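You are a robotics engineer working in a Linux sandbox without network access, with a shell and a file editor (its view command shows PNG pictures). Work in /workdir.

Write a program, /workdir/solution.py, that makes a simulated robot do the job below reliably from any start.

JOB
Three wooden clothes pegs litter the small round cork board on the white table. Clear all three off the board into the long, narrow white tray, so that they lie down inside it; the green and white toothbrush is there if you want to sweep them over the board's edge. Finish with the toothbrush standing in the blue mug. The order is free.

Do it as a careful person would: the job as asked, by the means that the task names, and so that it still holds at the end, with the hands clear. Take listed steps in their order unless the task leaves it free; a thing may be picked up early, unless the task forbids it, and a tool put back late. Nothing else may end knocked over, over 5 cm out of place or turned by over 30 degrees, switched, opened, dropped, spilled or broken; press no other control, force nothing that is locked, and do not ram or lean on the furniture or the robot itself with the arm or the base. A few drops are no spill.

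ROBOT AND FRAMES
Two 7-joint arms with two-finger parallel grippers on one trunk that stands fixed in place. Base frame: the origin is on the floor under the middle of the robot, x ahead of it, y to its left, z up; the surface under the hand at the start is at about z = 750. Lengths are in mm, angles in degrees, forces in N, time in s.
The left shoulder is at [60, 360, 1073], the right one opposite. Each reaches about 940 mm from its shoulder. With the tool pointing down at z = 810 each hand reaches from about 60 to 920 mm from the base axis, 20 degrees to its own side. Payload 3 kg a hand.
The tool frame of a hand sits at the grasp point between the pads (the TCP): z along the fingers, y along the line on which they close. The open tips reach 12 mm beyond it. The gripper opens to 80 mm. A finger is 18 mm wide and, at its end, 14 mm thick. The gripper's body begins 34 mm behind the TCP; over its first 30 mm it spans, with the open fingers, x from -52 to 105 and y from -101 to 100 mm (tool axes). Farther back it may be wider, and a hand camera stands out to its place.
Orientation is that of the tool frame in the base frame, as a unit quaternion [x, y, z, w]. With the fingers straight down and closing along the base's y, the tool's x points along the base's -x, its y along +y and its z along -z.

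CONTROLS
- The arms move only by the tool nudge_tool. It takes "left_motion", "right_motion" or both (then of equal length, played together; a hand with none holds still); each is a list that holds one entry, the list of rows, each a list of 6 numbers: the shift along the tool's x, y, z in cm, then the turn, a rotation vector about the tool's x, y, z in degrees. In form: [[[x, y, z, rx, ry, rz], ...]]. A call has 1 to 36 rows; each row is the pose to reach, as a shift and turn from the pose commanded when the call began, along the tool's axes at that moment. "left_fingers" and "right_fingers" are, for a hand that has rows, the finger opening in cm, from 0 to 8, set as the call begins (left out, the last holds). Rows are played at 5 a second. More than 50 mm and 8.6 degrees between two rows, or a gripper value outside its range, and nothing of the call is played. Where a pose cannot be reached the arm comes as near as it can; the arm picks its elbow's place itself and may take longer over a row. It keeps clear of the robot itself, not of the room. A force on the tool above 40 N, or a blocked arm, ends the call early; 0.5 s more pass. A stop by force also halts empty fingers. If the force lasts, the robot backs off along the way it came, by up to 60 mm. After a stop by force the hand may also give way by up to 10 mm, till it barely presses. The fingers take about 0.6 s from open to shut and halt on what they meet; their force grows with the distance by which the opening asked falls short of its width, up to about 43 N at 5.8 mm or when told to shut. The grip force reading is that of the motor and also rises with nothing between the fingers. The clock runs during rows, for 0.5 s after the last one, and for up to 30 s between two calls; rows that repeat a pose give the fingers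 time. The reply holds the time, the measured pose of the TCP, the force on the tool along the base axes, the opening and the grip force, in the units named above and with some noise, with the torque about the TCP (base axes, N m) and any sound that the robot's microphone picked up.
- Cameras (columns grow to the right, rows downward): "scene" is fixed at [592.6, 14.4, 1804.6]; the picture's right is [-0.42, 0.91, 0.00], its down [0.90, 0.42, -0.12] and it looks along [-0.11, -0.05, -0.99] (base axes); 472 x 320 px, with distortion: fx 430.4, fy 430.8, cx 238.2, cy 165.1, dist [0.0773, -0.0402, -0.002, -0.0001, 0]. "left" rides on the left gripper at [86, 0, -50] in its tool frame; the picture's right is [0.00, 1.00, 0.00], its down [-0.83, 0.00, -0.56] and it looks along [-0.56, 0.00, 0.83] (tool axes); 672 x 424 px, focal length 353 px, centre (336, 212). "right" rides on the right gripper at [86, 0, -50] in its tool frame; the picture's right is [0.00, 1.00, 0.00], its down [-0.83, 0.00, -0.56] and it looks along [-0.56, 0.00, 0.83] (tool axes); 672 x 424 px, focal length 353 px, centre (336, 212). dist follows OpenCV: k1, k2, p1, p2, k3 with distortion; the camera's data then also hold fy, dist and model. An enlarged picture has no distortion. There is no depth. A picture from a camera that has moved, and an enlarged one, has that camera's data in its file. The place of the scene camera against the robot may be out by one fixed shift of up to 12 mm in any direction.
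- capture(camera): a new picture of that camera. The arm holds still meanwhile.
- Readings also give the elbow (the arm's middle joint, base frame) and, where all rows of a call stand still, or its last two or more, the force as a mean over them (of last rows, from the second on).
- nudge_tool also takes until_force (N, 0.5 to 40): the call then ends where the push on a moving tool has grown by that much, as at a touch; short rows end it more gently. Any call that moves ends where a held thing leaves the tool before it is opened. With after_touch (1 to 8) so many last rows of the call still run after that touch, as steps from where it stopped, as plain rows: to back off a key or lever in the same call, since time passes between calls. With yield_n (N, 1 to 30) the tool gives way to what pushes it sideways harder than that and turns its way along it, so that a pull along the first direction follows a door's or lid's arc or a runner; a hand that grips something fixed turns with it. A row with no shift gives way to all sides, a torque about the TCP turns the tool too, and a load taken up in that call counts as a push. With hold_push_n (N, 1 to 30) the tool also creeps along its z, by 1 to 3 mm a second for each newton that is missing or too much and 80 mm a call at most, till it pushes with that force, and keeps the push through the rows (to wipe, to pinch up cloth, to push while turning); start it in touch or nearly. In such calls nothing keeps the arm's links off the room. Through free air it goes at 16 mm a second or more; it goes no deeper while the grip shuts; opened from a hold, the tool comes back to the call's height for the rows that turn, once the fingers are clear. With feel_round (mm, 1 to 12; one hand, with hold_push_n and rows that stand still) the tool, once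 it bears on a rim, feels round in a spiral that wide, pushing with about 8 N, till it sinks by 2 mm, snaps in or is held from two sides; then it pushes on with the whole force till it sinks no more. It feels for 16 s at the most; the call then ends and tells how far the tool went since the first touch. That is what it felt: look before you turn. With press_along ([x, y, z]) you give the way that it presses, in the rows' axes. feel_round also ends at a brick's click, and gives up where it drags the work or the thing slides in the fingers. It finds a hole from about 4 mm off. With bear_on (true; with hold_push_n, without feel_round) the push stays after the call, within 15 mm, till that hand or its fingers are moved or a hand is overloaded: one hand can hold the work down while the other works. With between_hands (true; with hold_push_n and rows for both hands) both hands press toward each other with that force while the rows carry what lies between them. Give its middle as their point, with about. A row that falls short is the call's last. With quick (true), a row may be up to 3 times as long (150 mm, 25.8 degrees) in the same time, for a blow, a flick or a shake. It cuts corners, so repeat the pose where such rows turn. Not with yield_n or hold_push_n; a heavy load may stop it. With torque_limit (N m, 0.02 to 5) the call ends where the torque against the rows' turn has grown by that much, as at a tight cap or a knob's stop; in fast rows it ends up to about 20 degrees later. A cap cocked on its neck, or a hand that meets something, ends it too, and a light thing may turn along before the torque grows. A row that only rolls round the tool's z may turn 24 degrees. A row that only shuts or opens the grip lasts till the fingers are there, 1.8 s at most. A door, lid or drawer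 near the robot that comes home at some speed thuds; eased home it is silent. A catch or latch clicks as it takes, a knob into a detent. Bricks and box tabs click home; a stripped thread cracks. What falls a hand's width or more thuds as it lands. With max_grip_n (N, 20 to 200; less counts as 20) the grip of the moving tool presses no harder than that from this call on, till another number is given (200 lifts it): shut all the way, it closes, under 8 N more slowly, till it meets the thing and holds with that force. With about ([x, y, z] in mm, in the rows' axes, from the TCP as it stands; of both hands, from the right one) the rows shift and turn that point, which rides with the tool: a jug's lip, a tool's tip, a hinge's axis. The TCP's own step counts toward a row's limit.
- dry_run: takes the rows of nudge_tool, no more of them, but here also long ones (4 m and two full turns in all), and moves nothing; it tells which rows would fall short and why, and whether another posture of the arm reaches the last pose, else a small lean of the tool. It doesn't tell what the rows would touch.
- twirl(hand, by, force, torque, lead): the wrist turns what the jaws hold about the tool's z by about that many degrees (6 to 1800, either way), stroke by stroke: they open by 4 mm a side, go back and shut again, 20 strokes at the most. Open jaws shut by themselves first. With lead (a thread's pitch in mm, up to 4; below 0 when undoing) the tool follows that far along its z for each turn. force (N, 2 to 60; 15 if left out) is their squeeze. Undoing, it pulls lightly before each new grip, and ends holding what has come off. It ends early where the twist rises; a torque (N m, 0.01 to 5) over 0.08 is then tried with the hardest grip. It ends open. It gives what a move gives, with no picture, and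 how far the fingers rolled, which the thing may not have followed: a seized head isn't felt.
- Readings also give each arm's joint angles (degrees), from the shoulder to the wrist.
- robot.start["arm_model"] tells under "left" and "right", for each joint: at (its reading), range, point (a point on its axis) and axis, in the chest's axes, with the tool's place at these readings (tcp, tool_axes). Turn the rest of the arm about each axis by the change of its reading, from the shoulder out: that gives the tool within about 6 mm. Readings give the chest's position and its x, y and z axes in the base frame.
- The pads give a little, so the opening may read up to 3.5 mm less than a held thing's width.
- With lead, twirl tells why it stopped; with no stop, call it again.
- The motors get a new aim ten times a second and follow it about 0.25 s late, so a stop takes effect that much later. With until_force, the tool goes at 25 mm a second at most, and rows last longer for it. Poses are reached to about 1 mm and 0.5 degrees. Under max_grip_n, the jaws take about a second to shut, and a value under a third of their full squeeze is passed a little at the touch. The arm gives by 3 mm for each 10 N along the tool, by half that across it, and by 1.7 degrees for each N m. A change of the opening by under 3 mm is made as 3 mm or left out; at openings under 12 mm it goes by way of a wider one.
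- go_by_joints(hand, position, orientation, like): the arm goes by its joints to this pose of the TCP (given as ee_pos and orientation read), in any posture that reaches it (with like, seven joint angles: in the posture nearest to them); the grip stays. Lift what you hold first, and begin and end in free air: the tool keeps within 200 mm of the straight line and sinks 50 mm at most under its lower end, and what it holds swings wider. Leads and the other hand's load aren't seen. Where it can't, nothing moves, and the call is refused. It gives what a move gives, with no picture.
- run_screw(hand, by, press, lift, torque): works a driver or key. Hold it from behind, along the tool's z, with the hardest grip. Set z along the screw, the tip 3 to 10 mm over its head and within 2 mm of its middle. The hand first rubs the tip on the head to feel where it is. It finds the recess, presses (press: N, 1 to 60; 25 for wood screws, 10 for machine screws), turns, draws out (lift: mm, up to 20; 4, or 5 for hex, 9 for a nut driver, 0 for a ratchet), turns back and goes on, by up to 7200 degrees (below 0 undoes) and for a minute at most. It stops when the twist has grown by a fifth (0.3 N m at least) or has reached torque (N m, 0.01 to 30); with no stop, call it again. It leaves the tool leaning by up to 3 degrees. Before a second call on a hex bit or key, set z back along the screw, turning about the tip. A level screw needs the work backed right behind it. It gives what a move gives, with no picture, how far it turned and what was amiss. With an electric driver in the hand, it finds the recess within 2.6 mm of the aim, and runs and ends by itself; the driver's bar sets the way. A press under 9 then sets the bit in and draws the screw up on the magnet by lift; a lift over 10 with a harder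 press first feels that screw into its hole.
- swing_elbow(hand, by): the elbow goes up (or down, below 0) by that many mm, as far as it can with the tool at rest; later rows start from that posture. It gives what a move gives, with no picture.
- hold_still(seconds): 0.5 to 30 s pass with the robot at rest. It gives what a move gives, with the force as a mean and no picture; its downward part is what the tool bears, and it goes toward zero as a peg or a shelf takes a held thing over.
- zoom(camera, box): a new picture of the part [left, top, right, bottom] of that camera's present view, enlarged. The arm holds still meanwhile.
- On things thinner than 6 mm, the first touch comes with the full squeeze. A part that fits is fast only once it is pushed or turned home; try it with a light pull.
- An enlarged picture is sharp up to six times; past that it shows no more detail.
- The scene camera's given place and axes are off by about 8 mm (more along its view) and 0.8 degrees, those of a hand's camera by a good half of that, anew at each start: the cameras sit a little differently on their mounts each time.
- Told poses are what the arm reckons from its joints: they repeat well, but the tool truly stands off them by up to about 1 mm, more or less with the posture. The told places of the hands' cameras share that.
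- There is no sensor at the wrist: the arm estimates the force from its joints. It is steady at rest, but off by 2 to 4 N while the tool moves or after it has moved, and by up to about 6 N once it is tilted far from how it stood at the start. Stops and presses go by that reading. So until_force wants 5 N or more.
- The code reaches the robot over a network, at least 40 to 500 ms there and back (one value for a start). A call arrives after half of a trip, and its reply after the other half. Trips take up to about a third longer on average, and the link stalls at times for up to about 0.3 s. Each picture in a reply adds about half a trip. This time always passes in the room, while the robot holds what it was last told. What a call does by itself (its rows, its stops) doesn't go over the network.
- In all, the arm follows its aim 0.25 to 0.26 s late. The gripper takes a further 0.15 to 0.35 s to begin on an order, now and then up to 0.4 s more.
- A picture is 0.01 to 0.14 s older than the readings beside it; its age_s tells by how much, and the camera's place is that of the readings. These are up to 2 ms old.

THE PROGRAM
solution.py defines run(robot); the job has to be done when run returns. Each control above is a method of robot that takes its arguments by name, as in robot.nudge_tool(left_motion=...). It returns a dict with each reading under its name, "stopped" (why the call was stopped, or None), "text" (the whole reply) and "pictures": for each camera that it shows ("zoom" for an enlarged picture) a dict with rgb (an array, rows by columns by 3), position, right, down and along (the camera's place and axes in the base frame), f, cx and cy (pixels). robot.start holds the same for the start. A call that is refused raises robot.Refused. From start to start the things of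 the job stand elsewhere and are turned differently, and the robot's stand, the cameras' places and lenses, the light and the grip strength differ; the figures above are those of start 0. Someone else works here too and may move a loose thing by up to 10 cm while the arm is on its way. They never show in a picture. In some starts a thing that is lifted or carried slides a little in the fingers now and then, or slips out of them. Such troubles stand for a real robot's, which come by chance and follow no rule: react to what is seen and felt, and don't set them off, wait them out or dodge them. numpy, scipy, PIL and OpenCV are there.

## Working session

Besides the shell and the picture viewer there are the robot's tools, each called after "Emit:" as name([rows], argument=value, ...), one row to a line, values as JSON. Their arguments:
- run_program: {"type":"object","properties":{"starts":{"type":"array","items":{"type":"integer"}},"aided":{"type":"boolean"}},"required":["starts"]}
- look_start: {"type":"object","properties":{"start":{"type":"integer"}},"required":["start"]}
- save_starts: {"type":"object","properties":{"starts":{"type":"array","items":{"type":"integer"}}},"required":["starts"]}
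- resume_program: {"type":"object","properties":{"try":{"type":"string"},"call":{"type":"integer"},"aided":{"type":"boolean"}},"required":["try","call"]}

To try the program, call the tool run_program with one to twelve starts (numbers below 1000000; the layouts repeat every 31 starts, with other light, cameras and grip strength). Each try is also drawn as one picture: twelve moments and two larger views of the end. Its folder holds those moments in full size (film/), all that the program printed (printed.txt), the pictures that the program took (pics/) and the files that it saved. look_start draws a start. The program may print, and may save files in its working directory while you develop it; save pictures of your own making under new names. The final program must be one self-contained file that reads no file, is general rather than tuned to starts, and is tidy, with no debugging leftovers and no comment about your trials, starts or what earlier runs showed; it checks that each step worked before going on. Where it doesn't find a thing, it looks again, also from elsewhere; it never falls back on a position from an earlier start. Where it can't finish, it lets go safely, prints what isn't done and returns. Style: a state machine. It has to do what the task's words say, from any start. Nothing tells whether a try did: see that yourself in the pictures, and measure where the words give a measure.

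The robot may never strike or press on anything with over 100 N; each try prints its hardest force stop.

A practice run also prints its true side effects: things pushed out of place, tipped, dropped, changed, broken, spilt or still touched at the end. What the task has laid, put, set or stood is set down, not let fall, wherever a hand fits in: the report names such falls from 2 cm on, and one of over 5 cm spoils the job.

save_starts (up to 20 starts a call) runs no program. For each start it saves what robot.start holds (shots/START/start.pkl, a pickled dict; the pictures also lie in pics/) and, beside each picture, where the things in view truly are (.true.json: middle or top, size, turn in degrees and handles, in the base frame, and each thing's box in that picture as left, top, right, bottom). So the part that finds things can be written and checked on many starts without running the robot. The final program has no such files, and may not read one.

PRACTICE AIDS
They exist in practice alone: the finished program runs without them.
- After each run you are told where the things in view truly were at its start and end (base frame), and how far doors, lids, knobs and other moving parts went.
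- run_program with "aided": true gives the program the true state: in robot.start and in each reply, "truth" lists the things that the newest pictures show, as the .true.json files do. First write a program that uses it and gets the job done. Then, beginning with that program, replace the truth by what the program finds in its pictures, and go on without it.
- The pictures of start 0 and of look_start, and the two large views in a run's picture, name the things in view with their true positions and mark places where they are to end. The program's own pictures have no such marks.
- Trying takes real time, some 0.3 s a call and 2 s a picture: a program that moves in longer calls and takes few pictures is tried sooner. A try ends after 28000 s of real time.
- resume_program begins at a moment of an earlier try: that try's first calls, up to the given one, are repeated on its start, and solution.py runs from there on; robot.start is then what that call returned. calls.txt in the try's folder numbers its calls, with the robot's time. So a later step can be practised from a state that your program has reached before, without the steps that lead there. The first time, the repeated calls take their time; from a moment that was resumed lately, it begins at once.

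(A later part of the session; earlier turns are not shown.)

```bash
cd /workdir; cat src/a_core.py src/b_camera.py
```

```text
"""Clear the clothes pegs off the cork board into the tray and stand the toothbrush in the mug.

Lengths are in mm and angles in degrees, in the base frame. A pose is [x, y, z, yaw, pitch, roll]
of a tool: with all angles zero the fingers point down and the hand's camera is on the robot's
side; a positive pitch raises the camera's side.
"""
from collections import Counter, namedtuple
from enum import Enum, auto
from itertools import product

import cv2
import numpy as np
from scipy import ndimage
from scipy.optimize import minimize
from scipy.spatial.transform import Rotation

# Sizes of the things, and the heights at which they rest.
TABLE = 750.0
TRAY_FLOOR, TRAY_RIM, TRAY_HALF_LENGTH, TRAY_HALF_WIDTH = 753.0, 773.0, 111.0, 35.0
BOARD_TOP, BOARD_RADIUS = 779.0, 50.0
PEG_COUNT, PEG_SIZE = 3, np.array([72.0, 12.4, 10.0])
MUG_FLOOR, MUG_RIM, MUG_RADIUS, MUG_HANDLE_REACH = 758.0, 845.0, 39.0, 77.0
BRUSH_HALF_LENGTH, BRUSH_AXIS = 95.0, 754.5

# The hand, in its tool frame.
DOWN = np.diag([-1.0, 1.0, -1.0])
CAMERA_AT = np.array([86.4, 0.0, -50.0])
CAMERA_AXES = np.array([[0, 1, 0], [-0.8268, 0, -0.5625], [-0.5625, 0, 0.8268]]).T
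CAMERA_DOWN_PITCH = 34.0
WIDE_OPEN = 80.0
UP = np.array([0.0, 0.0, 1.0, 0.0, 0.0, 0.0])

ROOM_TO_TRAVEL, ROOM_TO_WORK = 15.0, 3.0
TOUCH_FORCE = 7.0


# ---------------------------------------------------------------- geometry

def wrap(angle, middle=0.0):
    """The same angle within half a turn of middle."""
    return (angle - middle + 180.0) % 360.0 - 180.0 + middle


def heading(yaw):
    """Level unit vector(s) at that yaw."""
    a = np.radians(yaw)
    return np.stack([np.cos(a), np.sin(a), np.zeros_like(a)], -1)


def bearing(vector):
    return np.degrees(np.arctan2(vector[..., 1], vector[..., 0]))


def turned(yaw, pitch=0.0, roll=0.0):
    """Rotation matrix (or matrices) from yaw, pitch and roll."""
    angles = np.stack(np.broadcast_arrays(yaw, pitch, roll), -1)
    return Rotation.from_euler('ZYX', angles, degrees=True).as_matrix()


def tool_axes(pose):
    return turned(pose[..., 3], pose[..., 4], pose[..., 5]) @ DOWN


def pose_of(position, axes):
    return np.r_[position, Rotation.from_matrix(axes @ DOWN).as_euler('ZYX', degrees=True)]


def placed(points, pose):
    """Points of the tool frame in the base frame, for one pose or many."""
    return points @ np.swapaxes(tool_axes(pose), -1, -2) + pose[..., None, :3]


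def grid(*values):
    """All combinations of these values, one in each row."""
    return np.stack(np.meshgrid(*values, indexing='ij'), -1).reshape(-1, len(values)).astype(float)


def balls(radius, xs, ys, zs):
    return grid(xs, ys, zs, [radius])


def steps(way, step=40.0, turn=7.0):
    """Closely spaced poses along a list of poses, with a short rest at each corner."""
    poses = []
    for a, b in zip(way[:-1], way[1:]):
        count = max(np.linalg.norm((b - a)[:3]) / step, np.abs((b - a)[3:]).sum() / turn, 1.0)
        poses.extend(np.linspace(a, b, int(np.ceil(count)) + 1))
    return np.array(poses[1:])


HAND_BALLS = np.concatenate([
    balls(8, [-14, 14], np.linspace(-94, 94, 13), [-42, -70, -102]),
    balls(9, [-43], [-10, 10], [-52, -75]),
    balls(11, [81, 97], [-9, 9], [-52, -72]),
    balls(14, [38, 60], [0], [-84]),
    balls(46, [0], [0], [-140, -180, -225]),
    balls(32, [-45, 45], [-45, 45], [-125])])


def finger_points(opening):
    """Points on the tips and edges of both fingers."""
    tip = grid(np.linspace(-8.8, 8.8, 6), np.linspace(0, 14, 5), [12])
    flanks = [(x, y, z) for x in (-8.8, 0, 8.8)
              for z, thickness in ((5, 14), (-2, 14), (-8, 14), (-16, 20), (-25, 26))
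              for y in (0, thickness)]
    finger = np.r_[tip, flanks] + [0, opening / 2, 0]
    return np.r_[finger, finger * [1, -1, 1]]


class Bar:
    """A long thing: its middle, the yaw of its x axis and how far that axis rises."""

    def __init__(self, centre, yaw, rise=0.0):
        self.centre, self.yaw, self.rise = np.array(centre, float), float(yaw), float(rise)
        self.axes = turned(self.yaw, -self.rise)

    def points(self, own):
        """Points of its own frame in the base frame."""
        return np.asarray(own, float) @ self.axes.T + self.centre

    def own(self, points):
        return (points - self.centre) @ self.axes

    def shift_to(self, other, pose):
        """How a pose has to change to keep its place on this thing if the thing is really at other."""
        return np.r_[other.points(self.own(pose[:3])) - pose[:3], other.yaw - self.yaw, 0, 0]


class Tray(Bar):
    """The tray. In its frame the straight wall is on the +y side and the bowed one on the -y side."""

    def __init__(self, x, y, yaw):
        super().__init__([x, y, 0.0], yaw)

    @staticmethod
    def bow(x):
        return 0.00195 * x ** 2 - TRAY_HALF_WIDTH

    def depth(self, points):
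        """How far points lie inside the line of the rim."""
        x, y, _ = np.moveaxis(self.own(points), -1, 0)
        return np.minimum.reduce([TRAY_HALF_LENGTH - np.abs(x), TRAY_HALF_WIDTH - y, y - self.bow(x)])

    def height(self, points):
        depth = self.depth(points)
        return np.where(depth < -2, TABLE, np.interp(depth, [1.5, 5.0], [TRAY_RIM, TRAY_FLOOR]))


Mug = namedtuple('Mug', 'centre handle_yaw')
# An upright box with rounded corners; a low one is something that the fingers work in and around.
Solid = namedtuple('Solid', 'x y yaw half_x half_y radius bottom top low', defaults=(False,))
TRUNK = Solid(0, 0, 0, 110, 360, 20, 0, 1100)


def distance_to(solids, spheres):
    """The gap between each sphere (x, y, z, radius) and the nearest solid."""
    nearest = np.full(spheres.shape[:-1], np.inf)
    for s in solids:
        cos, sin, _ = heading(s.yaw)
        dx, dy = spheres[..., 0] - s.x, spheres[..., 1] - s.y
        a, b = np.abs(dx * cos + dy * sin) - s.half_x, np.abs(dy * cos - dx * sin) - s.half_y
        side = np.hypot(np.maximum(a, 0), np.maximum(b, 0)) + np.minimum(np.maximum(a, b), 0) - s.radius
        over = np.maximum(s.bottom - spheres[..., 2], spheres[..., 2] - s.top)
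        gap = np.hypot(np.maximum(side, 0), np.maximum(over, 0)) + np.minimum(np.maximum(side, over), 0)
        nearest = np.minimum(nearest, gap)
    return nearest - spheres[..., 3]


# ---------------------------------------------------------------- the arms

class Arm:
    """One arm: its kinematics, its latest readings, its moves and its camera."""

    def __init__(self, robot, side):
        self.robot, self.side = robot, side
        model = robot.start['arm_model'][side]
        chest, chest_axes = np.array(robot.start['chest position']), np.array(robot.start['chest axes'])
        self.zero, self.limits = np.radians(model['at']), np.radians(model['range'])
        self.axes = np.array(model['axis']) @ chest_axes
        self.axes /= np.linalg.norm(self.axes, axis=1, keepdims=True)
        self.pivots = np.array(model['point']) @ chest_axes + chest
        self.tcp = np.array(model['tcp']) @ chest_axes + chest
        self.tool = Rotation.from_matrix((np.array(model['tool_axes']) @ chest_axes).T).as_matrix()
        self.shoulder = self.pivots[0]
        self.free_roll = np.sign(self.axes[6, 2]) * np.mean(model['range'][6])
        self.rest = np.array([480.0, np.sign(self.shoulder[1]) * 340.0, 1180.0, 0.0, 0.0, 0.0])
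        self.pose, self.gripping = np.zeros(6), False
        self.read(robot.start)
        self.first_pose = self.pose
        self.camera = Camera(robot.start['pictures'][side], self.width)

    def read(self, reply):
        axes = Rotation.from_quat(reply[self.side + '_orientation']).as_matrix()
        pose = pose_of(reply[self.side + '_ee_pos'], axes)
        pose[3] = wrap(pose[3], self.pose[3])
        self.pose = pose
        self.joints = np.radians(reply[self.side + '_joint angles'])
        self.width = reply[self.side + '_width']

    def easy_yaw(self, position):
        """The yaw that leaves the wrist the most roll either way at that place."""
        return bearing(position[..., :3] - self.shoulder) + self.free_roll

    def unwound(self, pose):
        """The same pose with its yaw counted so that the wrist can roll there."""
        return np.r_[pose[:3], wrap(pose[3], self.easy_yaw(pose)), pose[4:]]

    def chain(self, joints):
        """The tool's position and axes, and each joint's axis and pivot."""
        turns = Rotation.from_rotvec(self.axes * (joints - self.zero)[:, None]).as_matrix()
        turn, shift, axes, pivots = np.eye(3), np.zeros(3), [], []
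        for axis, pivot, own_turn in zip(self.axes, self.pivots, turns):
            axes.append(turn @ axis)
            pivots.append(turn @ pivot + shift)
            turn = turn @ own_turn
            shift = pivots[-1] - turn @ pivot
        return turn @ self.tcp + shift, turn @ self.tool, np.array(axes), np.array(pivots)

    def solve(self, joints, poses):
        """Yield the joint angles at each pose, with whether the pose is reached in comfort."""
        low, high = self.limits[:, 0] + np.radians(7), self.limits[:, 1] - np.radians(7)
        low[3], low[5] = np.radians(25), np.radians(10)  # the elbow and the wrist stay bent
        low, high = np.minimum(low, joints - 0.02), np.maximum(high, joints + 0.02)
        for pose, wanted in zip(poses, tool_axes(poses)):
            for _ in range(2):
                tcp, tool, axes, pivots = self.chain(joints)
                jacobian = np.r_[np.cross(axes, tcp - pivots).T / 300, axes.T]
                error = np.r_[(pose[:3] - tcp) / 300, Rotation.from_matrix(wanted @ tool.T).as_rotvec()]
                change = jacobian.T @ np.linalg.solve(jacobian @ jacobian.T + 1e-4 * np.eye(6), error)
                joints = joints + change
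            yield joints, np.abs(change).max() < 0.05 and (joints > low).all() and (joints < high).all()

    def follow(self, joints, poses):
        """The joint angles along these poses, or None if one of them is not reached in comfort."""
        track = []
        for joints, reached in self.solve(joints, poses):
            if not reached:
                return None
            track.append(joints)
        return track

    def reaches(self, pose):
        return list(self.solve(self.zero, steps([self.first_pose, pose], 50.0, 10.0)))[-1][1]

    def link_balls(self, joints):
        """Spheres that enclose the arm from the shoulder to the wrist."""
        _, _, axes, pivots = self.chain(joints)
        elbow, wrist = pivots[3], pivots[4]
        middles = np.r_[np.linspace(pivots[0], pivots[2], 4), np.linspace(elbow, wrist, 7),
                        elbow + np.outer([-65, 65], axes[3]), wrist + np.outer([-45, 45], axes[5])]
        return np.c_[middles, np.repeat([70.0, 65.0, 45.0], [11, 2, 2])]

    def solids(self):
        """The arm as it stands, as obstacles for the other one."""
        hand = np.r_[balls(65, [0], [-70, 0, 70], [-45]), balls(70, [0], [0], [-140, -220]),
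                     balls(50, [88], [0], [-60])]
        hand[:, :3] = placed(hand[:, :3], self.pose)
        return [Solid(x, y, 0, 0, 0, r, z - r, z + r)
                for x, y, z, r in np.r_[hand, self.link_balls(self.joints)]]

    def move(self, *way, opening=None, step=40.0, **options):
        """Move through these poses; returns why the move was stopped early, or None."""
        if opening is not None:
            options[self.side + '_fingers'], self.gripping = float(opening) / 10, opening == 0
        poses = steps([self.pose, *way], step)
        while len(poses):
            axes = tool_axes(self.pose)
            turns = Rotation.from_matrix(axes.T @ tool_axes(poses[:36])).as_rotvec(degrees=True)
            count = int(np.argmax(np.r_[np.linalg.norm(turns, axis=1) > 160, True]))
            rows = np.c_[(poses[:count, :3] - self.pose[:3]) @ axes / 10, turns[:count]]
            reply = self.robot.nudge_tool(**{self.side + '_motion': [rows.tolist()]}, **options)
            self.read(reply)
            if reply['stopped']:
                return reply['stopped']
            poses = poses[count:]
        return None

    def feel(self, *way, step=5.0):
        """Move slowly through these poses until something is touched."""
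        self.move(*way, step=step, until_force=TOUCH_FORCE)

    def lower(self, goal, beyond):
        """Sink to goal and that far beyond it, the last part very slowly, until something is touched."""
        self.feel(goal + UP * 6)
        if self.near(goal + UP * 6, 2.5):
            self.feel(goal - UP * beyond, step=1.0)

    def grip(self, opening):
        """Set the fingers and wait for them."""
        self.move(self.pose, self.pose, opening=opening)

    def near(self, pose, slack=4.0):
        miss = pose - self.pose
        return np.linalg.norm(miss[:3]) < slack and np.abs(miss[3:]).max() < slack

    def look(self):
        self.read(self.robot.hold_still(seconds=0.5))
        return View(self.robot.capture(camera=self.side)['pictures'][self.side], self.camera, self.width)


# A move to goal with the fingers that far open and the spheres of load in hand. A leg of work
# goes straight and lets the fingers near the low things; any other may take a way round.
Leg = namedtuple('Leg', 'goal opening work load', defaults=(False, None))


class Room:
    """What is known of the things around the robot, and the ways that keep clear of them."""

    def __init__(self, arms):
        self.arms = arms
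        self.tray = self.board = self.mug = self.brush = self.table_front = None
        self.pegs, self.bystanders = [], []

    def level_under(self, point):
        """The height of the board, the tray's floor or the table under a point."""
        if np.linalg.norm((point - self.board)[:2]) < BOARD_RADIUS:
            return self.board[2]
        return TRAY_FLOOR if self.tray.depth(point) > 0 else TABLE

    def solids(self, arm=None, brush=True):
        """Everything that this arm must keep clear of."""
        solids = [Solid(600, 0, 0, 2000, 2000, 0, 0, TABLE, True), TRUNK, *self.bystanders]
        for other in self.arms:
            if arm is not None and other is not arm:
                solids += other.solids()
        if self.tray is not None:
            solids.append(Solid(*self.tray.centre[:2], self.tray.yaw, 105, 29, 8, 0, TRAY_RIM, True))
        if self.board is not None:
            solids.append(Solid(*self.board[:2], 0, 0, 0, BOARD_RADIUS, 0, self.board[2], True))
        for peg in self.pegs:
            top = peg.centre[2] + 6 + 36 * abs(peg.axes[2, 0])
            solids.append(Solid(*peg.centre[:2], peg.yaw, 36, 6, 0, 0, top, True))
        if brush and self.brush is not None:
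            for x, y, z in self.brush.points(grid(np.linspace(-85, 85, 8), [0], [3])):
                solids.append(Solid(x, y, 0, 0, 0, 12, 0, z + 9, True))
        if self.mug is not None:
            centre, yaw = self.mug
            solids.append(Solid(*centre[:2], 0, 0, 0, MUG_RADIUS, 0, MUG_RIM))
            solids.append(Solid(*(centre + 50 * heading(yaw))[:2], yaw, 17, 3, 11, 0, MUG_RIM - 10))
        return solids

    def clearance(self, arm, poses, leg):
        """The least gap between the hand (with its load) and anything else, at each pose."""
        solids = self.solids(arm)
        slim = finger_points(leg.opening)[::3]
        slim = np.c_[slim, np.zeros(len(slim))]
        if leg.load is not None:
            slim = np.r_[slim, leg.load]
        gaps = []
        for spheres, obstacles in ((HAND_BALLS, solids),
                                   (slim, [s for s in solids if not (leg.work and s.low)])):
            points = placed(spheres[:, :3], poses)
            radii = np.broadcast_to(spheres[:, 3:], (*points.shape[:-1], 1))
            gaps.append(distance_to(obstacles, np.concatenate([points, radii], -1)).min(-1))
        return np.minimum(*gaps)

    @staticmethod
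    def ways(start, leg):
        """Ways from start to the leg's goal, the shortest first."""
        goal = leg.goal
        yield [goal]
        if leg.work:
            return
        least = max(start[2], goal[2])
        for height in [least] + [z for z in (900, 960, 1020, 1080, 1150, 1230) if z > least + 20]:
            out, back = start + UP * (height - start[2]), goal + UP * (height - goal[2])
            yield [out, back, goal]
            yield [back, goal]
            yield [out, np.r_[back[:3], out[3:]], back, goal]
            yield [out, np.r_[out[:3], back[3:]], back, goal]
            for x, y in ((480, (out[1] + back[1]) / 2), (420, 0)):
                nearer = np.r_[x, y, height]
                yield [(start + out) / 2, np.r_[nearer, out[3:]], np.r_[nearer, back[3:]], back, goal]
                yield [out, np.r_[nearer, (out[3] + back[3]) / 2, 5, 0], back, goal]

    def route(self, arm, leg, start=None, joints=None):
        """A clear way for this leg and the joint angles at its end, or None."""
        if start is None:
            start, joints = arm.pose, arm.joints
        at_start, at_goal = self.clearance(arm, np.array([start, leg.goal]), leg)
        if at_goal < ROOM_TO_WORK:
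            return None
        wanted = min(ROOM_TO_WORK if leg.work else ROOM_TO_TRAVEL, at_start - 1, at_goal - 1)
        best, best_gap = None, min(ROOM_TO_WORK, at_start - 1) - 1e-6
        for way in self.ways(start, leg):
            poses = steps([start, *way], 25.0)
            gap = self.clearance(arm, poses, leg).min()
            track = arm.follow(joints, poses) if gap > best_gap else None
            if track is None:
                continue
            links = np.array([arm.link_balls(q)[4:] for q in track])
            gap = min(gap, distance_to(self.solids(arm), links).min())
            if gap > best_gap:
                best, best_gap = (way, track[-1]), gap
            if gap >= wanted:
                break
        return best

    def feasible(self, arm, legs):
        """Whether the arm can make these legs one after the other."""
        if any(self.clearance(arm, leg.goal, leg) < ROOM_TO_WORK or not arm.reaches(leg.goal) for leg in legs[::-1]):
            return False
        pose, joints = arm.pose, arm.joints
        for leg in legs:
            found = self.route(arm, leg, pose, joints)
            if found is None:
                return False
            pose, joints = leg.goal, found[1]
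        return True


class Relief:
    """A map of heights about a place, a little widened: how low fingers and pegs can go."""
    REACH = 320

    def __init__(self, room, middle, without=None):
        self.corner = np.round(middle[:2]) - self.REACH
        x, y = np.mgrid[:2 * self.REACH, :2 * self.REACH] + self.corner[:, None, None]
        points = np.stack([x, y, np.zeros_like(x)], -1)
        fixed = np.full(x.shape, TABLE)
        if room.tray is not None:
            fixed = room.tray.height(points)
            fixed[np.hypot(x - room.board[0], y - room.board[1]) < BOARD_RADIUS] = room.board[2]
        self.fixed = ndimage.grey_dilation(fixed, footprint=np.hypot(*np.mgrid[-2:3, -2:3]) <= 2)
        self.all = self.fixed.copy()
        for peg in room.pegs:
            if peg is not without:
                top = peg.points(grid(np.arange(-37, 37.1, 0.5), np.arange(-7, 7.1, 0.5), [5]))
                np.maximum.at(self.all, self.cells(top), top[:, 2])

    def cells(self, points):
        cells = np.clip(np.rint(points[..., :2] - self.corner).astype(int), 0, 2 * self.REACH - 1)
        return cells[..., 0], cells[..., 1]

    def lift(self, points, pegs=True):
        """How far each set of points must rise to be clear (below zero: how far it could sink)."""
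        return ((self.all if pegs else self.fixed)[self.cells(points)] - points[..., 2]).max(-1)


# ---------------------------------------------------------------- the hand cameras

# The outline of a finger pad as its camera sees it: x, y from the pad's face, and z.
PAD_OUTLINE = np.array([
    (8.9, -0.1, 10.3), (9.2, 9.3, 10.2), (9.5, 9.2, -5.1), (9.1, 7.8, -5.6), (-7.1, 7.6, -5.7),
    (-7.7, -0.3, -5.2), (-8.5, 0.0, 1.6), (-4.9, 0.1, 1.9), (-8.5, 0.0, 6.2), (-8.9, 0.2, 8.6),
    (-6.7, -0.1, 11.4), (-2.5, -0.1, 12.8), (2.3, 0.3, 11.0), (3.0, 0.0, 12.6), (6.3, -0.2, 12.2)])
FINGER_HULL = np.r_[grid([-10, 10], [-1, 15], [13, -8]), grid([-11, 11], [0, 48], [-50])]


def sample(image, pixels, outside=np.nan):
    """The image's values at pixels (column, row), interpolated."""
    return ndimage.map_coordinates(image, [pixels[..., 1], pixels[..., 0]], order=1, cval=outside)


def calibrate(picture, opening):
    """The shift and turn of a hand camera on its mount, from where it sees the open pads."""
    grey = cv2.GaussianBlur(picture['rgb'].astype(np.float32).mean(2), (0, 0), 0.7) + 20
    points, ahead, sides = [], [], []
    for side in (-1, 1):
        corners = (PAD_OUTLINE + [0, opening / 2, 0]) * [1, side, 1]
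        for a, b in zip(corners, np.roll(corners, -1, 0)):
            count = int(np.linalg.norm(b - a))
            if count >= 3:
                points.extend(np.linspace(a, b, count + 1)[1:-1])
                ahead.extend(np.linspace(a, b, count + 1)[2:])
                sides.extend([side] * (count - 1))
    points, ahead = ((np.array(p) - CAMERA_AT) @ CAMERA_AXES for p in (points, ahead))

    def pixels(seen):
        return seen[..., :2] / seen[..., 2:] * picture['f'] + [picture['cx'] - 0.5, picture['cy'] - 0.5]

    def outline(error):
        return pixels((points - error[:3]) @ Rotation.from_rotvec(error[3:], degrees=True).as_matrix())

    tangents = pixels(ahead) - pixels(points)
    outward = tangents[:, ::-1] * [1, -1] * (np.array(sides) / np.linalg.norm(tangents, axis=1))[:, None]
    shifts = grid(np.arange(-10, 10.1, 0.6), np.arange(-10, 10.1, 0.6), np.arange(-21, 21.1, 1.5))
    at, out = pixels(points[::3] - shifts[:, None]), 3 * outward[::3]
    contrast = np.clip(np.log(sample(grey, at + out) / sample(grey, at - out)), -0.4, 0.4)
    error = np.r_[shifts[np.nan_to_num(contrast, nan=0.1).mean(1).argmax()], 0, 0, 0]
    usual = np.array([8, 8, 12, 0.3, 0.3, 0.3])
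    for reach in (5, 3, 2, 2):
        at, offsets = outline(error), np.arange(-reach, reach + 0.01, 0.25)
        line, out = at[:, None] + offsets[:, None] * outward[:, None], 0.75 * outward[:, None]
        edge = np.nan_to_num(sample(grey, line + out) - sample(grey, line - out))
        found = (edge.max(1) > 6) & (edge.argmax(1) % (len(offsets) - 1) > 0)
        peak = np.clip(edge - 0.7 * edge.max(1, keepdims=True), 0, None) + 1e-9
        miss = (peak * offsets).sum(1) / peak.sum(1)
        slopes = np.stack([((outline(error + d) - at) * outward).sum(1) for d in 1e-3 * np.eye(6)], 1) * 1e3
        weight = found / np.hypot(1, 3 * miss / reach)
        error = error + np.linalg.lstsq(np.r_[slopes * weight[:, None], np.diag(1 / usual)],
                                        np.r_[miss * weight, -error / usual], rcond=None)[0]
    return error if (found & (np.abs(miss) < 1)).mean() > 0.4 else np.zeros(6)


class Camera:
    """A hand camera: how it sits on its mount and what colour it sees grey things in."""

    def __init__(self, picture, opening):
        self.error = calibrate(picture, opening)
        rgb = picture['rgb'].reshape(-1, 3) + 1.0
        self.white = np.median(rgb / rgb.mean(1, keepdims=True), 0).astype(np.float32)


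def ramp(values, low, high):
    return np.clip((values - low) / (high - low), 0, 1)


class View:
    """A picture of a hand camera, with the camera's corrected place and maps of what it shows.

    The maps are NaN where the fingers hide the view."""

    def __init__(self, picture, camera, opening):
        told = Rotation.from_matrix(np.stack([picture[k] for k in ('right', 'down', 'along')], 1))
        self.position = np.array(picture['position']) + told.apply(camera.error[:3])
        self.axes = (told * Rotation.from_rotvec(camera.error[3:], degrees=True)).as_matrix()
        self.focal, self.middle = picture['f'], np.array([picture['cx'], picture['cy']]) - 0.5
        rgb = cv2.GaussianBlur(picture['rgb'] / camera.white, (0, 0), 0.7)
        hidden = np.zeros(rgb.shape[:2], np.uint8)
        for side in (-1, 1):
            finger = (FINGER_HULL + [0, opening / 2, 0]) * [1, side, 1]
            self.paint(hidden, self.pixels(told.apply((finger - CAMERA_AT) @ CAMERA_AXES) + picture['position']), 1)
        rgb[hidden > 0] = np.nan
        floor = 0.08 * np.nanmedian(rgb)
        red, green, blue = np.moveaxis(np.log(rgb + floor), 2, 0)
        self.light = np.log(rgb.mean(2) + floor)
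        self.wood = np.log(np.maximum(rgb[..., 0] - rgb[..., 2], 0) + 2 * floor)
        self.orange = ramp(red - blue, 0.2, 0.5) * ramp(red - green, 0.1, 0.2) * ramp(green - blue, 0.05, 0.15)
        self.red = ramp(red - green, 0.3, 0.6) * ramp(blue - green, -0.2, -0.1)
        self.green = ramp(green - np.maximum(red, blue), 0.08, 0.32)
        self.blue = ramp(blue - np.maximum(red, green - 0.2), 0.2, 0.6)
        self.white = np.where(self.orange + self.green + self.blue < 0.2, self.light, np.nan)

    def pixels(self, points):
        seen = (points - self.position) @ self.axes
        return seen[..., :2] / np.maximum(seen[..., 2:], 1.0) * self.focal + self.middle

    def at(self, name, points):
        """The values of that map at a two-way array of points; NaN where they are out of view."""
        return cv2.remap(getattr(self, name), self.pixels(points).astype(np.float32), None,
                         cv2.INTER_LINEAR, borderValue=np.nan)

    def on_level(self, pixels, z):
        """Where the rays through these pixels meet the level z."""
        rays = np.concatenate([(pixels - self.middle) / self.focal, np.ones_like(pixels[..., :1])], -1)
        rays = rays @ self.axes.T
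        return self.position + rays * (z - self.position[2]) / np.minimum(rays[..., 2:], -1e-3)

    @staticmethod
    def paint(canvas, pixels, value):
        """Fill the convex hull of these pixels."""
        corners = np.rint(np.clip(pixels, -1500, 1500) * 16).astype(np.int32)
        cv2.fillConvexPoly(canvas, cv2.convexHull(corners), value, shift=4)


def view_pose(target, distance, yaw, pitch=CAMERA_DOWN_PITCH):
    """The pose from which the hand camera has target in the middle of what the fingers leave free."""
    pose = np.array([0.0, 0.0, 0.0, yaw, pitch, 0.0])
    pose[:3] = target - tool_axes(pose) @ (CAMERA_AT + CAMERA_AXES @ [0, -0.12 * distance, distance])
    return pose
```

```bash
cd /workdir; cat src/c_vision.py
```

```text
# ---------------------------------------------------------------- fitting shapes to pictures

def climb(score, start, strides):
    """The parameters near start at which score is highest."""
    best = np.array(start, float)
    for scale in (1.0, 0.3):
        simplex = best + np.r_[np.zeros((1, len(best))), np.diag(strides) * scale]
        options = dict(initial_simplex=simplex, maxfev=40 * len(best), xatol=0.1, fatol=np.inf)
        best = minimize(lambda p: -score(p), best, method='Nelder-Mead', options=options).x
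    return best


def sheet(half_x, half_y, cell):
    """A two-way array of points on the plane z = 0, about the origin."""
    xs, ys = (cell * np.arange(-round(half / cell), round(half / cell) + 1) for half in (half_x, half_y))
    return grid(xs, ys, [0]).reshape(len(xs), len(ys), 3)


def ring(radius, z=0.0, count=24):
    return radius * heading(np.arange(count) * 360 / count) + [0, 0, z]


def merged(maps):
    """The mean of these maps where they are known, and zero where none is."""
    return np.nansum(maps, 0) / np.maximum(np.isfinite(maps).sum(0), 1)


def table_map(views, colour, z, cell=4.0):
    """Points all over the table at the level z, and how much of that colour the views show there."""
    points = sheet(400, 720, cell) + [620, 0, z]
    return points, merged([view.at(colour, points) for view in views])


def peaks(scores, apart, count):
    """The indices of the highest local maxima of a map that are above zero."""
    found = np.argwhere((scores == ndimage.maximum_filter(scores, apart)) & (scores > 1e-3))
    kept = []
    for index in found[np.argsort(-scores[tuple(found.T)])]:
        if len(kept) < count and all(np.abs(index - other).max() > apart / 2 for other in kept):
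            kept.append(index)
    return [tuple(index) for index in kept]


def blobs(views, colour, z, radius, count):
    """The places on the level z that look most like a patch of that colour and radius."""
    points, amount = table_map(views, colour, z)
    spread = radius / 4 / 1.5
    scores = ndimage.gaussian_filter(amount, spread) - ndimage.gaussian_filter(amount, 2 * spread)
    return [points[index] for index in peaks(scores, int(radius / 2) | 1, count)]


class BrightLines:
    """How thin bright lines on one level, such as the rims of white and clear things, stand out."""
    CELL = 1.5

    def __init__(self, views, middle, half_x, half_y):
        self.points = sheet(half_x, half_y, self.CELL) + middle
        whites = (view.at('white', self.points) for view in views)
        lines = merged([np.clip(white - cv2.GaussianBlur(white, (7, 7), 1.6), -0.05, 0.05) for white in whites])
        lines = ndimage.gaussian_filter(lines, 0.8)
        self.lines = (lines / (np.sqrt(ndimage.gaussian_filter(lines ** 2, 10)) + 0.001)).astype(np.float32)

    def match(self, outline):
        """The mean brightness along this outline where it is highest, and the x and y of its origin there."""
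        cells = np.rint(outline[:, :2] / self.CELL).astype(int)
        reach = np.abs(cells).max()
        stencil = np.zeros((2 * reach + 1,) * 2, np.float32)
        np.add.at(stencil, tuple(cells.T + reach), 1 / len(cells))
        scores = cv2.matchTemplate(self.lines, stencil, cv2.TM_CCORR)
        row, column = np.unravel_index(scores.argmax(), scores.shape)
        return scores.max(), *self.points[row + reach, column + reach, :2]


class Silhouette:
    """Fits a shape to one colour in some views.

    A shape is a list of (points, value): convex parts that are painted in (1) or cut out (0).
    Things of the colour hidden_by may cover it."""

    def __init__(self, views, colour, hidden_by):
        self.views = views
        self.known = [np.nan_to_num(1 - getattr(view, hidden_by)) for view in views]
        self.votes = [np.nan_to_num(2 * getattr(view, colour) - 1) * known for view, known in zip(views, self.known)]

    def painted(self, shape, border=0):
        """For each view that has the shape in sight: its votes, what is known and the shape, cropped alike."""
        for view, votes, known in zip(self.views, self.votes, self.known):
            if (shape[0][0].mean(0) - view.position) @ view.axes[:, 2] < 20:
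                continue
            parts = [view.pixels(points) for points, _ in shape]
            corners = np.concatenate(parts)
            left, top = np.maximum(corners.min(0) - border, 0).astype(int)
            right, bottom = np.minimum(corners.max(0) + border + 2, votes.shape[::-1]).astype(int)
            if right > left and bottom > top:
                canvas = np.zeros((bottom - top, right - left), np.uint8)
                for pixels, (_, value) in zip(parts, shape):
                    view.paint(canvas, pixels - [left, top], value)
                yield votes[top:bottom, left:right], known[top:bottom, left:right], canvas

    def score(self, shape):
        return sum(float((votes * canvas).sum()) for votes, _, canvas in self.painted(shape))

    def fit(self, shape_of, start, strides):
        return climb(lambda parameters: self.score(shape_of(parameters)), start, strides)

    def agreement(self, shape):
        """The overlap of shape and colour over their union, in the two views where it is best."""
        shares = []
        for votes, known, canvas in self.painted(shape, 8):
            colour, around = (votes + known) / 2, cv2.dilate(canvas, np.ones((17, 17))) - canvas
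            area = (known * canvas).sum()
            if area > 120:
                shares.append((colour * canvas).sum() / (area + (colour * around).sum()))
        return np.mean(sorted(shares)[-2:]) if shares else 0.0

    def best(self, shape_of, starts, strides, least):
        """The best of the fits from these starts, or None if none agrees well enough."""
        fits = [self.fit(shape_of, start, strides) for start in starts]
        fits = [fit for fit in fits if self.agreement(shape_of(fit)) > least]
        return max(fits, key=lambda fit: self.score(shape_of(fit)), default=None)


# ---------------------------------------------------------------- the board, the tray and the mug

BOARD_SHAPE = np.r_[ring(BOARD_RADIUS, -1), ring(BOARD_RADIUS, -5)]
MUG_SHAPE = [(np.r_[ring(35, 754), ring(MUG_RADIUS, 844)], 1),
             (grid([38, 62], [-5, 5], [824, 834]), 1), (grid([62, 72], [-5, 5], [785, 824]), 1),
             (grid([38, 62], [-5, 5], [771, 784]), 1), (ring(38.5, MUG_RIM + 1), 0)]


def find_board(views):
    """The middle of the board's top, which is on the tray's rim or on the table; or None."""
    silhouette, found, least = Silhouette(views, 'orange', 'blue'), None, 0.75
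    for z in (BOARD_TOP, TABLE + BOARD_TOP - TRAY_RIM):
        starts = [spot[:2] for spot in blobs(views, 'orange', z, BOARD_RADIUS, 1)]
        fit = silhouette.best(lambda p: [(BOARD_SHAPE + [*p, z], 1)], starts, [4, 4], least)
        if fit is not None:
            found = np.r_[fit, z]
            least = silhouette.agreement([(BOARD_SHAPE + found, 1)]) + 0.06
    return found


def tray_outline():
    """Points on the middle of the tray's rim, and the inward direction at each."""
    xs = np.linspace(-104, 104, 53)
    ys = np.linspace(Tray.bow(TRAY_HALF_LENGTH) + 5, TRAY_HALF_WIDTH - 5, 14)
    points = np.r_[grid(xs, [TRAY_HALF_WIDTH]), np.c_[xs, Tray.bow(xs)], grid([-TRAY_HALF_LENGTH, TRAY_HALF_LENGTH], ys)]
    inward = np.r_[np.full(53, -90), 90 + np.degrees(np.arctan(np.gradient(Tray.bow(xs), xs))), np.repeat([0, 180], 14)]
    return np.c_[points, np.full(len(points), TRAY_RIM)], heading(inward)


def find_tray(views, near):
    """The tray, from the bright line of its rim, within a tray's length of near; or None."""
    points, inward = tray_outline()
    lines = (points + np.array([0, 3.5, -3.5])[:, None, None] * inward)

    def score(parameters):
        at, ridges = Tray(*parameters).points(lines), []
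        for view in views:
            rim, inside, outside = view.at('white', at)
            ridges.append(np.clip(rim - inside, -0.15, 0.15) + np.clip(rim - outside, -0.15, 0.15))
        return merged(ridges).mean() / 0.3

    bright = BrightLines(views, [*near[:2], TRAY_RIM], 290, 290)
    options = np.array([(*bright.match(Tray(0, 0, yaw).points(points)), yaw) for yaw in np.arange(0, 360, 2.0)])
    best = max((climb(score, options[i, 1:], [2, 2, 1.5]) for i, in peaks(options[:, 0], 9, 5)), key=score, default=None)
    return Tray(*best) if best is not None and score(best) > 0.2 else None


def mug_shape(parameters):
    frame = Bar([*parameters[:2], 0], parameters[2])
    return [(frame.points(points), value) for points, value in MUG_SHAPE]


def find_mug(views, guess=None):
    """The mug, at the guess or anywhere else; or None."""
    silhouette = Silhouette(views, 'blue', 'green')
    starts = [max(([*spot[:2] + shift[:2], yaw] for shift in ring(15, count=4) for yaw in range(0, 360, 30)),
                  key=lambda start: silhouette.score(mug_shape(start)))
              for spot in blobs(views, 'blue', 795, MUG_RADIUS, 2)]
    if guess is not None:
        starts.append([*guess.centre[:2], guess.handle_yaw])
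    for _ in range(2):
        fit = silhouette.best(mug_shape, starts, [8, 8, 15], 0.3)
        if fit is None:
            return None
        starts = [max(([*fit[:2], fit[2] + turn] for turn in range(0, 360, 15)),
                      key=lambda start: silhouette.score(mug_shape(start)))]
    return Mug(np.r_[fit[:2], 0], fit[2]) if silhouette.agreement(mug_shape(fit)) > 0.5 else None


def shows_mug(view, mug):
    """Whether one close view still has the mug at its place."""
    fit = Silhouette([view], 'blue', 'green').best(lambda p: mug_shape([*p, mug.handle_yaw]), [mug.centre[:2]], [6, 6], 0.7)
    return fit is not None and np.linalg.norm(fit - mug.centre[:2]) < 14


def green_in_mug(views, mug):
    """Whether the brush's band is seen through the mug's opening."""
    points = sheet(MUG_RADIUS, MUG_RADIUS, 1.0)
    opening = np.linalg.norm(points, axis=-1) < MUG_RADIUS - 6
    return any(np.nansum(view.at('green', points + mug.centre + [0, 0, MUG_RIM])[opening]) > 50 for view in views)


# ---------------------------------------------------------------- the pegs

PEG_FACE = sheet(39, 8, 1.0)


def peg_patterns():
    """How wood-coloured a peg's top is with its spring up, and with a wooden back up."""
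    fine = sheet(39, 8, 0.25)
    x, y = fine[..., 0], fine[..., 1]
    spring_up = np.where((np.abs(x) < 36) & (np.abs(y) < 6.2), 0.0, -0.6)
    spring_up[np.abs(y) < np.interp(x, [-36, -8, 7, 11.3, 15.5], [4.6, 0.5, 0.3, 2.5, 0.3])] = -0.6
    spring_up[(np.abs(x - 7) < 8) & (np.abs(y - 2.3 - 0.28 * x) < 0.6)] = -1.2
    spring_up[np.hypot(x + 1.8, y) < 2.8] = -1.4
    back_up = np.where((np.abs(x) < 36) & (np.abs(y) < 5), 0.0, -0.6)
    back_up[(np.abs(x - 15) < 0.6) & (np.abs(y) < 5)] = -1.2
    return [ndimage.gaussian_filter(p, 3)[::4, ::4].astype(np.float32) for p in (spring_up, back_up)]


class Peg(Bar):
    """A peg that lies with its spring up (side 0) or with a wooden back up (side 1)."""
    PATTERNS, TOPS = peg_patterns(), (PEG_SIZE[2] / 2, PEG_SIZE[1] / 2)

    def __init__(self, side, centre, yaw, rise=0.0):
        super().__init__(centre, yaw, rise)
        self.side = side

    def likeness(self, views):
        """How much the views show this peg: its pattern, in wood that is smooth unlike the cork."""
        points, pattern, scores = self.points(PEG_FACE + [0, 0, self.TOPS[self.side]]), self.PATTERNS[self.side], []
        for view in views:
            wood, light = view.at('wood', points), view.at('light', points)
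            seen = np.isfinite(wood)
            if seen.mean() > 0.6:
                a, b = wood[seen] - wood[seen].mean(), pattern[seen] - pattern[seen].mean()
                plain = seen[2:] & seen[:-2] & (pattern[2:] > -0.1) & (pattern[:-2] > -0.1)
                roughness = np.abs(light[2:] - light[:-2])[plain].mean()
                scores.append(a @ b / np.sqrt((a @ a) * (b @ b) + 1e-6) - 2 * roughness)
        return np.mean(scores) if scores else -1.0

    def slid(self, views, z):
        """The peg slid and turned, at the height z, to where it fits the views best."""
        def peg_of(p):
            return Peg(self.side, [*p[:2], z], p[2], self.rise)
        return peg_of(climb(lambda p: peg_of(p).likeness(views), [*self.centre[:2], self.yaw], [1.5, 1.5, 2]))

    def fitted(self, views, room):
        """The peg where it fits the views best, set flat on what is under it unless it clearly leans."""
        def peg_of(p):
            return Peg(self.side, p[:3], *p[3:])
        peg = peg_of(climb(lambda p: peg_of(p).likeness(views), [*self.centre, self.yaw, 0], [1.5, 1.5, 3, 2, 6]))
        z = room.level_under(peg.centre) + self.TOPS[self.side]
        if peg.centre[2] - z > 3 or (abs(peg.rise) > 9 and peg.centre[2] > z):
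            return peg
        return Peg(self.side, peg.centre, peg.yaw).slid(views, z)

    def covered(self, views, others):
        """The share of its top that these other pegs already account for."""
        shares = []
        for view in views:
            own, *rest = (view.pixels(peg.points([[-36, -6, 5], [36, -6, 5], [36, 6, 5], [-36, 6, 5]])).astype(np.float32)
                          for peg in (self, *others))
            shares.append(sum(cv2.intersectConvexConvex(own, top)[0] for top in rest) / (cv2.contourArea(own) + 1))
        return np.mean(shares)


def peg_sightings(view):
    """Where one view may show pegs: (the pixel of the middle of its top, yaw, side up)."""
    _, _, boxes, _ = cv2.connectedComponentsWithStats((view.orange > 0.5).astype(np.uint8))
    found = []
    for left, top, width, height, area in boxes[1:]:
        corners = view.on_level(grid([left, left + width], [top, top + height]), TRAY_RIM)
        middle = corners.mean(0)
        reach = np.linalg.norm(corners - middle, axis=1).max()
        if area < 150 or not 20 < reach < 200:
            continue
        patch = sheet(reach + 20, reach + 20, 1.0)
        for yaw in np.arange(0, 180, 4.0):
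            points = Bar(middle, yaw).points(patch)
            wood = np.nan_to_num(view.at('wood', points), nan=np.nanmin(view.wood))
            wooden = cv2.blur(np.nan_to_num(view.at('orange', points)), (9, 61))[39:-39, 8:-8] > 0.6
            for side, turn in product((0, 1), (0, 180)) if wooden.any() else ():
                match = cv2.matchTemplate(wood, np.rot90(Peg.PATTERNS[side], turn // 90), cv2.TM_CCOEFF_NORMED)
                found += [(match[i, j], view.pixels(points[i + 39, j + 8]), yaw + turn, side)
                          for i, j in peaks(match * wooden * (match > 0.3), 9, 3)]
    return [sighting[1:] for sighting in sorted(found, key=lambda s: -s[0])[:60]]


def find_pegs(views, room):
    """The pegs that these views show, flat or leaning."""
    options = []
    for view in views:
        for pixel, yaw, side in peg_sightings(view):
            on_ray = [Peg(side, view.on_level(pixel, z) - [0, 0, Peg.TOPS[side]], yaw) for z in range(760, 800, 3)]
            options.append(max(((peg.likeness(views), peg) for peg in on_ray), key=lambda o: o[0]))
    pegs, tries = [], 0
    for _, peg in sorted(options, key=lambda o: -o[0]):
        if len(pegs) < PEG_COUNT and tries < 12 and peg.covered(views, pegs) < 0.35:
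            peg, tries = peg.fitted(views, room), tries + 1
            if peg.likeness(views) > 0.35 and peg.covered(views, pegs) < 0.35:
                pegs.append(peg)
    return pegs


def refit_peg(view, peg):
    """The peg, corrected by one closer view, or None if it is no longer there."""
    seen = peg.slid([view], peg.centre[2])
    still = np.linalg.norm(seen.centre - peg.centre) < 5 and abs(seen.yaw - peg.yaw) < 6
    if not still or seen.likeness([view]) < 0.25:
        return None
    return Peg(peg.side, (seen.centre + peg.centre) / 2, (seen.yaw + peg.yaw) / 2, peg.rise)


# ---------------------------------------------------------------- the toothbrush

# The green band of the handle, in the brush's frame, whose x runs from the handle to the head.
BAND = np.concatenate([ring(1, count=12)[:, [2, 0, 1]] * [1, half_width, half_height] + [x, 0, 0]
                       for x, half_width, half_height in ((-69.5, 6.6, 4.4), (-45, 7, 4.5), (-25, 6.7, 4.4), (0, 5.1, 3.7))])
BAND_MIDDLE = -35.0


def band_shape(brush):
    return [(brush.points(BAND), 1)]


def brush_at(band_middle, yaw, rise=0.0):
    return Bar(Bar(band_middle, yaw, rise).points([-BAND_MIDDLE, 0, 0]), yaw, rise)


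def band_sightings(views, room):
    """Where the band may be: green streaks, at the heights that all views bear out best."""
    heights, found = grid(*[np.arange(BRUSH_AXIS, 930, 6)] * 2), []
    for view in views:
        count, labels, boxes, middles = cv2.connectedComponentsWithStats((view.green > 0.5).astype(np.uint8))
        for label in np.flatnonzero(boxes[1:, 4] > 60) + 1:
            spread = np.argwhere(labels == label)[:, ::-1] - middles[label]
            along = np.linalg.eigh(spread.T @ spread)[1][:, 1]
            a, b = (view.on_level(middles[label] + along * end(spread @ along), z[:, None])
                    for end, z in zip((min, max), heights.T))
            line = np.linspace(a, b, 9, axis=1)[:, 1:-1]
            length = np.linalg.norm(b - a, axis=1)
            score = sum(np.nan_to_num(other.at('green', line) - 0.3).mean(1) for other in views)
            score -= (heights.mean(1) - TABLE) / 1000 + np.abs(length - 70) / np.where(length > 70, 20, 150)
            i = score.argmax()
            middle, direction = (a[i] + b[i]) / 2, (b[i] - a[i]) / length[i]
            if distance_to(room.bystanders, np.r_[middle, 0]) > 0:
                found.append((score[i], middle, bearing(direction), np.degrees(np.arcsin(direction[2]))))
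    kept = []
    for _, *sighting in sorted(found, key=lambda s: -s[0]):
        if len(kept) < 3 and all(np.linalg.norm(sighting[0] - other[0]) > 25 for other in kept):
            kept.append(sighting)
    return kept


def neck_contrast(views, brush):
    """From -1 to 1: how much brighter than its surroundings the place of the neck is."""
    axis, ridges = brush.points(grid(np.linspace(32, 64, 12), [0], [0])), []
    for view in views:
        aside = np.cross(brush.axes[:, 0], brush.centre - view.position)
        lines = axis + np.array([0, 6.5, -6.5])[:, None, None] * aside / np.linalg.norm(aside)
        neck, one_side, other_side = view.at('light', lines)
        ridges.append(np.clip((neck - np.maximum(one_side, other_side)) / 0.12, -1, 1))
    return merged(ridges).mean()


def could_rest(room, brush):
    """Whether the brush lies on the table, or else has something to lean on."""
    axis = brush.points(grid(np.linspace(-BRUSH_HALF_LENGTH, BRUSH_HALF_LENGTH, 20), [0], [0]))
    if brush.rise == 0:
        return True
    supports = [solid for solid in room.solids(brush=False) if solid.top > TABLE]
    return axis[:, 2].min() > TABLE - 15 and distance_to(supports, np.c_[axis, np.full(20, 12)]).min() < 0


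def find_brush(views, room):
    """The toothbrush, lying, leaning or standing; or None."""
    silhouette, options = Silhouette(views, 'green', 'blue'), []
    starts = band_sightings(views, room)
    if room.brush is not None:
        starts.append((room.brush.points([BAND_MIDDLE, 0, 0]), room.brush.yaw, room.brush.rise))
    for (middle, yaw, rise), flip in product(starts, (1, -1)):
        start = [*middle, yaw + 90 * (1 - flip), rise * flip]
        fit = silhouette.fit(lambda p: band_shape(brush_at(p[:3], *p[3:])), start, [5, 5, 5, 4, 6])
        options.append((brush_at(fit[:3], *fit[3:]), 0.0))
        fit = silhouette.fit(lambda p: band_shape(brush_at([*p[:2], BRUSH_AXIS], p[2])), [*middle[:2], start[3]], [5, 5, 4])
        options.append((brush_at([*fit[:2], BRUSH_AXIS], fit[2]), 0.1))
    best, best_merit = None, 0.0
    for brush, bonus in options:
        agreement = silhouette.agreement(band_shape(brush))
        merit = agreement + 0.3 * neck_contrast(views, brush) + bonus
        if agreement > 0.5 and merit > best_merit and could_rest(room, brush):
            best, best_merit = brush, merit
    return best


def refit_brush(view, brush):
    """The brush, corrected sideways by one closer view, or None if it is no longer there."""
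    def brush_of(parameters):
        return brush_at(brush.points([BAND_MIDDLE, parameters[0], 0]), brush.yaw + parameters[1], brush.rise)

    fit = Silhouette([view], 'green', 'blue').best(lambda p: band_shape(brush_of(p)), [[0, 0]], [2, 2], 0.6)
    return brush_of(fit) if fit is not None and np.abs(fit).max() < 7 else None


def brush_in_room(held, pose):
    along = tool_axes(pose) @ held.axes[:, 0]
    return Bar(placed(held.centre[None], pose)[0], bearing(along), np.degrees(np.arcsin(along[2])))


def refit_held(view, pose, held):
    """The brush in the tool's frame as the hand's own view shows it, slid or swung; or None."""
    silhouette, gripped = Silhouette([view], 'green', 'blue'), held.own(np.array([0.0, 0.0, 6.0]))[0]

    def held_of(parameters):
        slide, swing, aside = parameters
        about = Bar(held.points([gripped, aside, 0]), held.yaw, held.rise + swing)
        return Bar(about.points([slide - gripped, 0, 0]), about.yaw, about.rise)

    def merit(parameters):
        agreement = silhouette.agreement(band_shape(brush_in_room(held_of(parameters), pose)))
        return agreement - np.minimum(np.abs(parameters), 15).sum() / 300

    fit = climb(merit, max(grid(range(-30, 31, 3), range(-30, 61, 5), [0]), key=merit), [3, 3, 0.5])
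    return held_of(fit) if merit(fit) > 0.55 else None


# ---------------------------------------------------------------- what else stands on the table

# The spray bottle's green collar, its white head, and its green trigger and nozzle.
SPRAYER_SHAPE = [(np.r_[ring(16, 955), ring(16, 972)] + [3, 0, 0], 1), (grid([-36, 55], [-13, 13], [988, 1018]), 0),
                 (np.r_[grid([-42, -36], [-6, 6], [952]), grid([-44, -28], [-6, 6], [992])], 1),
                 (grid([-55, -39], [-9, 9], [998, 1018]), 1)]
JUG_RADIUS, JUG_RIM = 58.5, 894.0


def find_sprayer(views):
    def shape(parameters):
        frame = Bar([*parameters[:2], 0], parameters[2])
        return [(frame.points(points), value) for points, value in SPRAYER_SHAPE]

    silhouette = Silhouette(views, 'green', 'blue')
    starts = [max(([*(nozzle + 47 * heading(yaw))[:2], yaw] for yaw in range(0, 360, 10)),
                  key=lambda start: silhouette.score(shape(start)))
              for nozzle in blobs(views, 'green', 1008, 12, 8)]
    starts = sorted(starts, key=lambda start: -silhouette.score(shape(start)))[:2]
    fit = silhouette.best(shape, starts, [4, 4, 10], 0.4)
    return None if fit is None else [Solid(*fit, 30, 4, 33, 0, 1028)]


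def find_jug(views):
    """The clear jug, from the bright line of its rim and spout."""
    bright, angles = BrightLines(views, [600, 0, JUG_RIM], 350, 720), np.arange(-180, 180, 2.0)
    radii = JUG_RADIUS + 11.5 * ramp(-np.abs(angles), -33, 0) ** 1.6
    brightness, x, y = max(bright.match(heading(angles + yaw) * radii[:, None]) for yaw in range(0, 360, 15))
    return [Solid(x, y, 0, 0, 0, JUG_RADIUS + 16, 0, JUG_RIM + 9)] if brightness > 0.75 else None


def find_dispenser(views):
    """The water dispenser and its taps, from the red and the blue tap."""
    for hot, cold in product(blobs(views, 'red', 948, 20, 2), blobs(views, 'blue', 948, 20, 8)):
        if abs(np.linalg.norm(hot - cold) - 103) < 12 and abs(bearing(hot - cold) - 90) < 20:
            x, y, _ = (hot + cold) / 2
            return [Solid(x + 155, y, 0, 146, 141, 12, 0, 1145), Solid(x + 5, y, 0, 15, 65, 20, 890, 1040)]
    return None


def table_bounds(views):
    """The x of the table's front edge, and the wall that the table meets beyond the right shoulder."""
    points = sheet(250, 450, 2.0) + [420, -400, TABLE]
    xs, ys = points[:, 0, 0], points[0, :, 1]
    lights = [view.at('light', points) for view in views]
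    rises = merged([np.clip(light[4:] - light[:-4], -0.3, 0.3) for light in lights])
    front = xs[2:-2][rises[:, ys > -450].mean(1).argmax()]
    grooves = merged([np.clip(light[:, 10:] + light[:, :-10] - 2 * light[:, 5:-5], -0.3, 0.3) for light in lights])
    wall = ys[5:-5][grooves[xs > front][:, ys[5:-5] < -500].mean(0).argmax()]
    return front, Solid(600, wall - 500, 0, 2000, 500, 0, 0, 3000)
```

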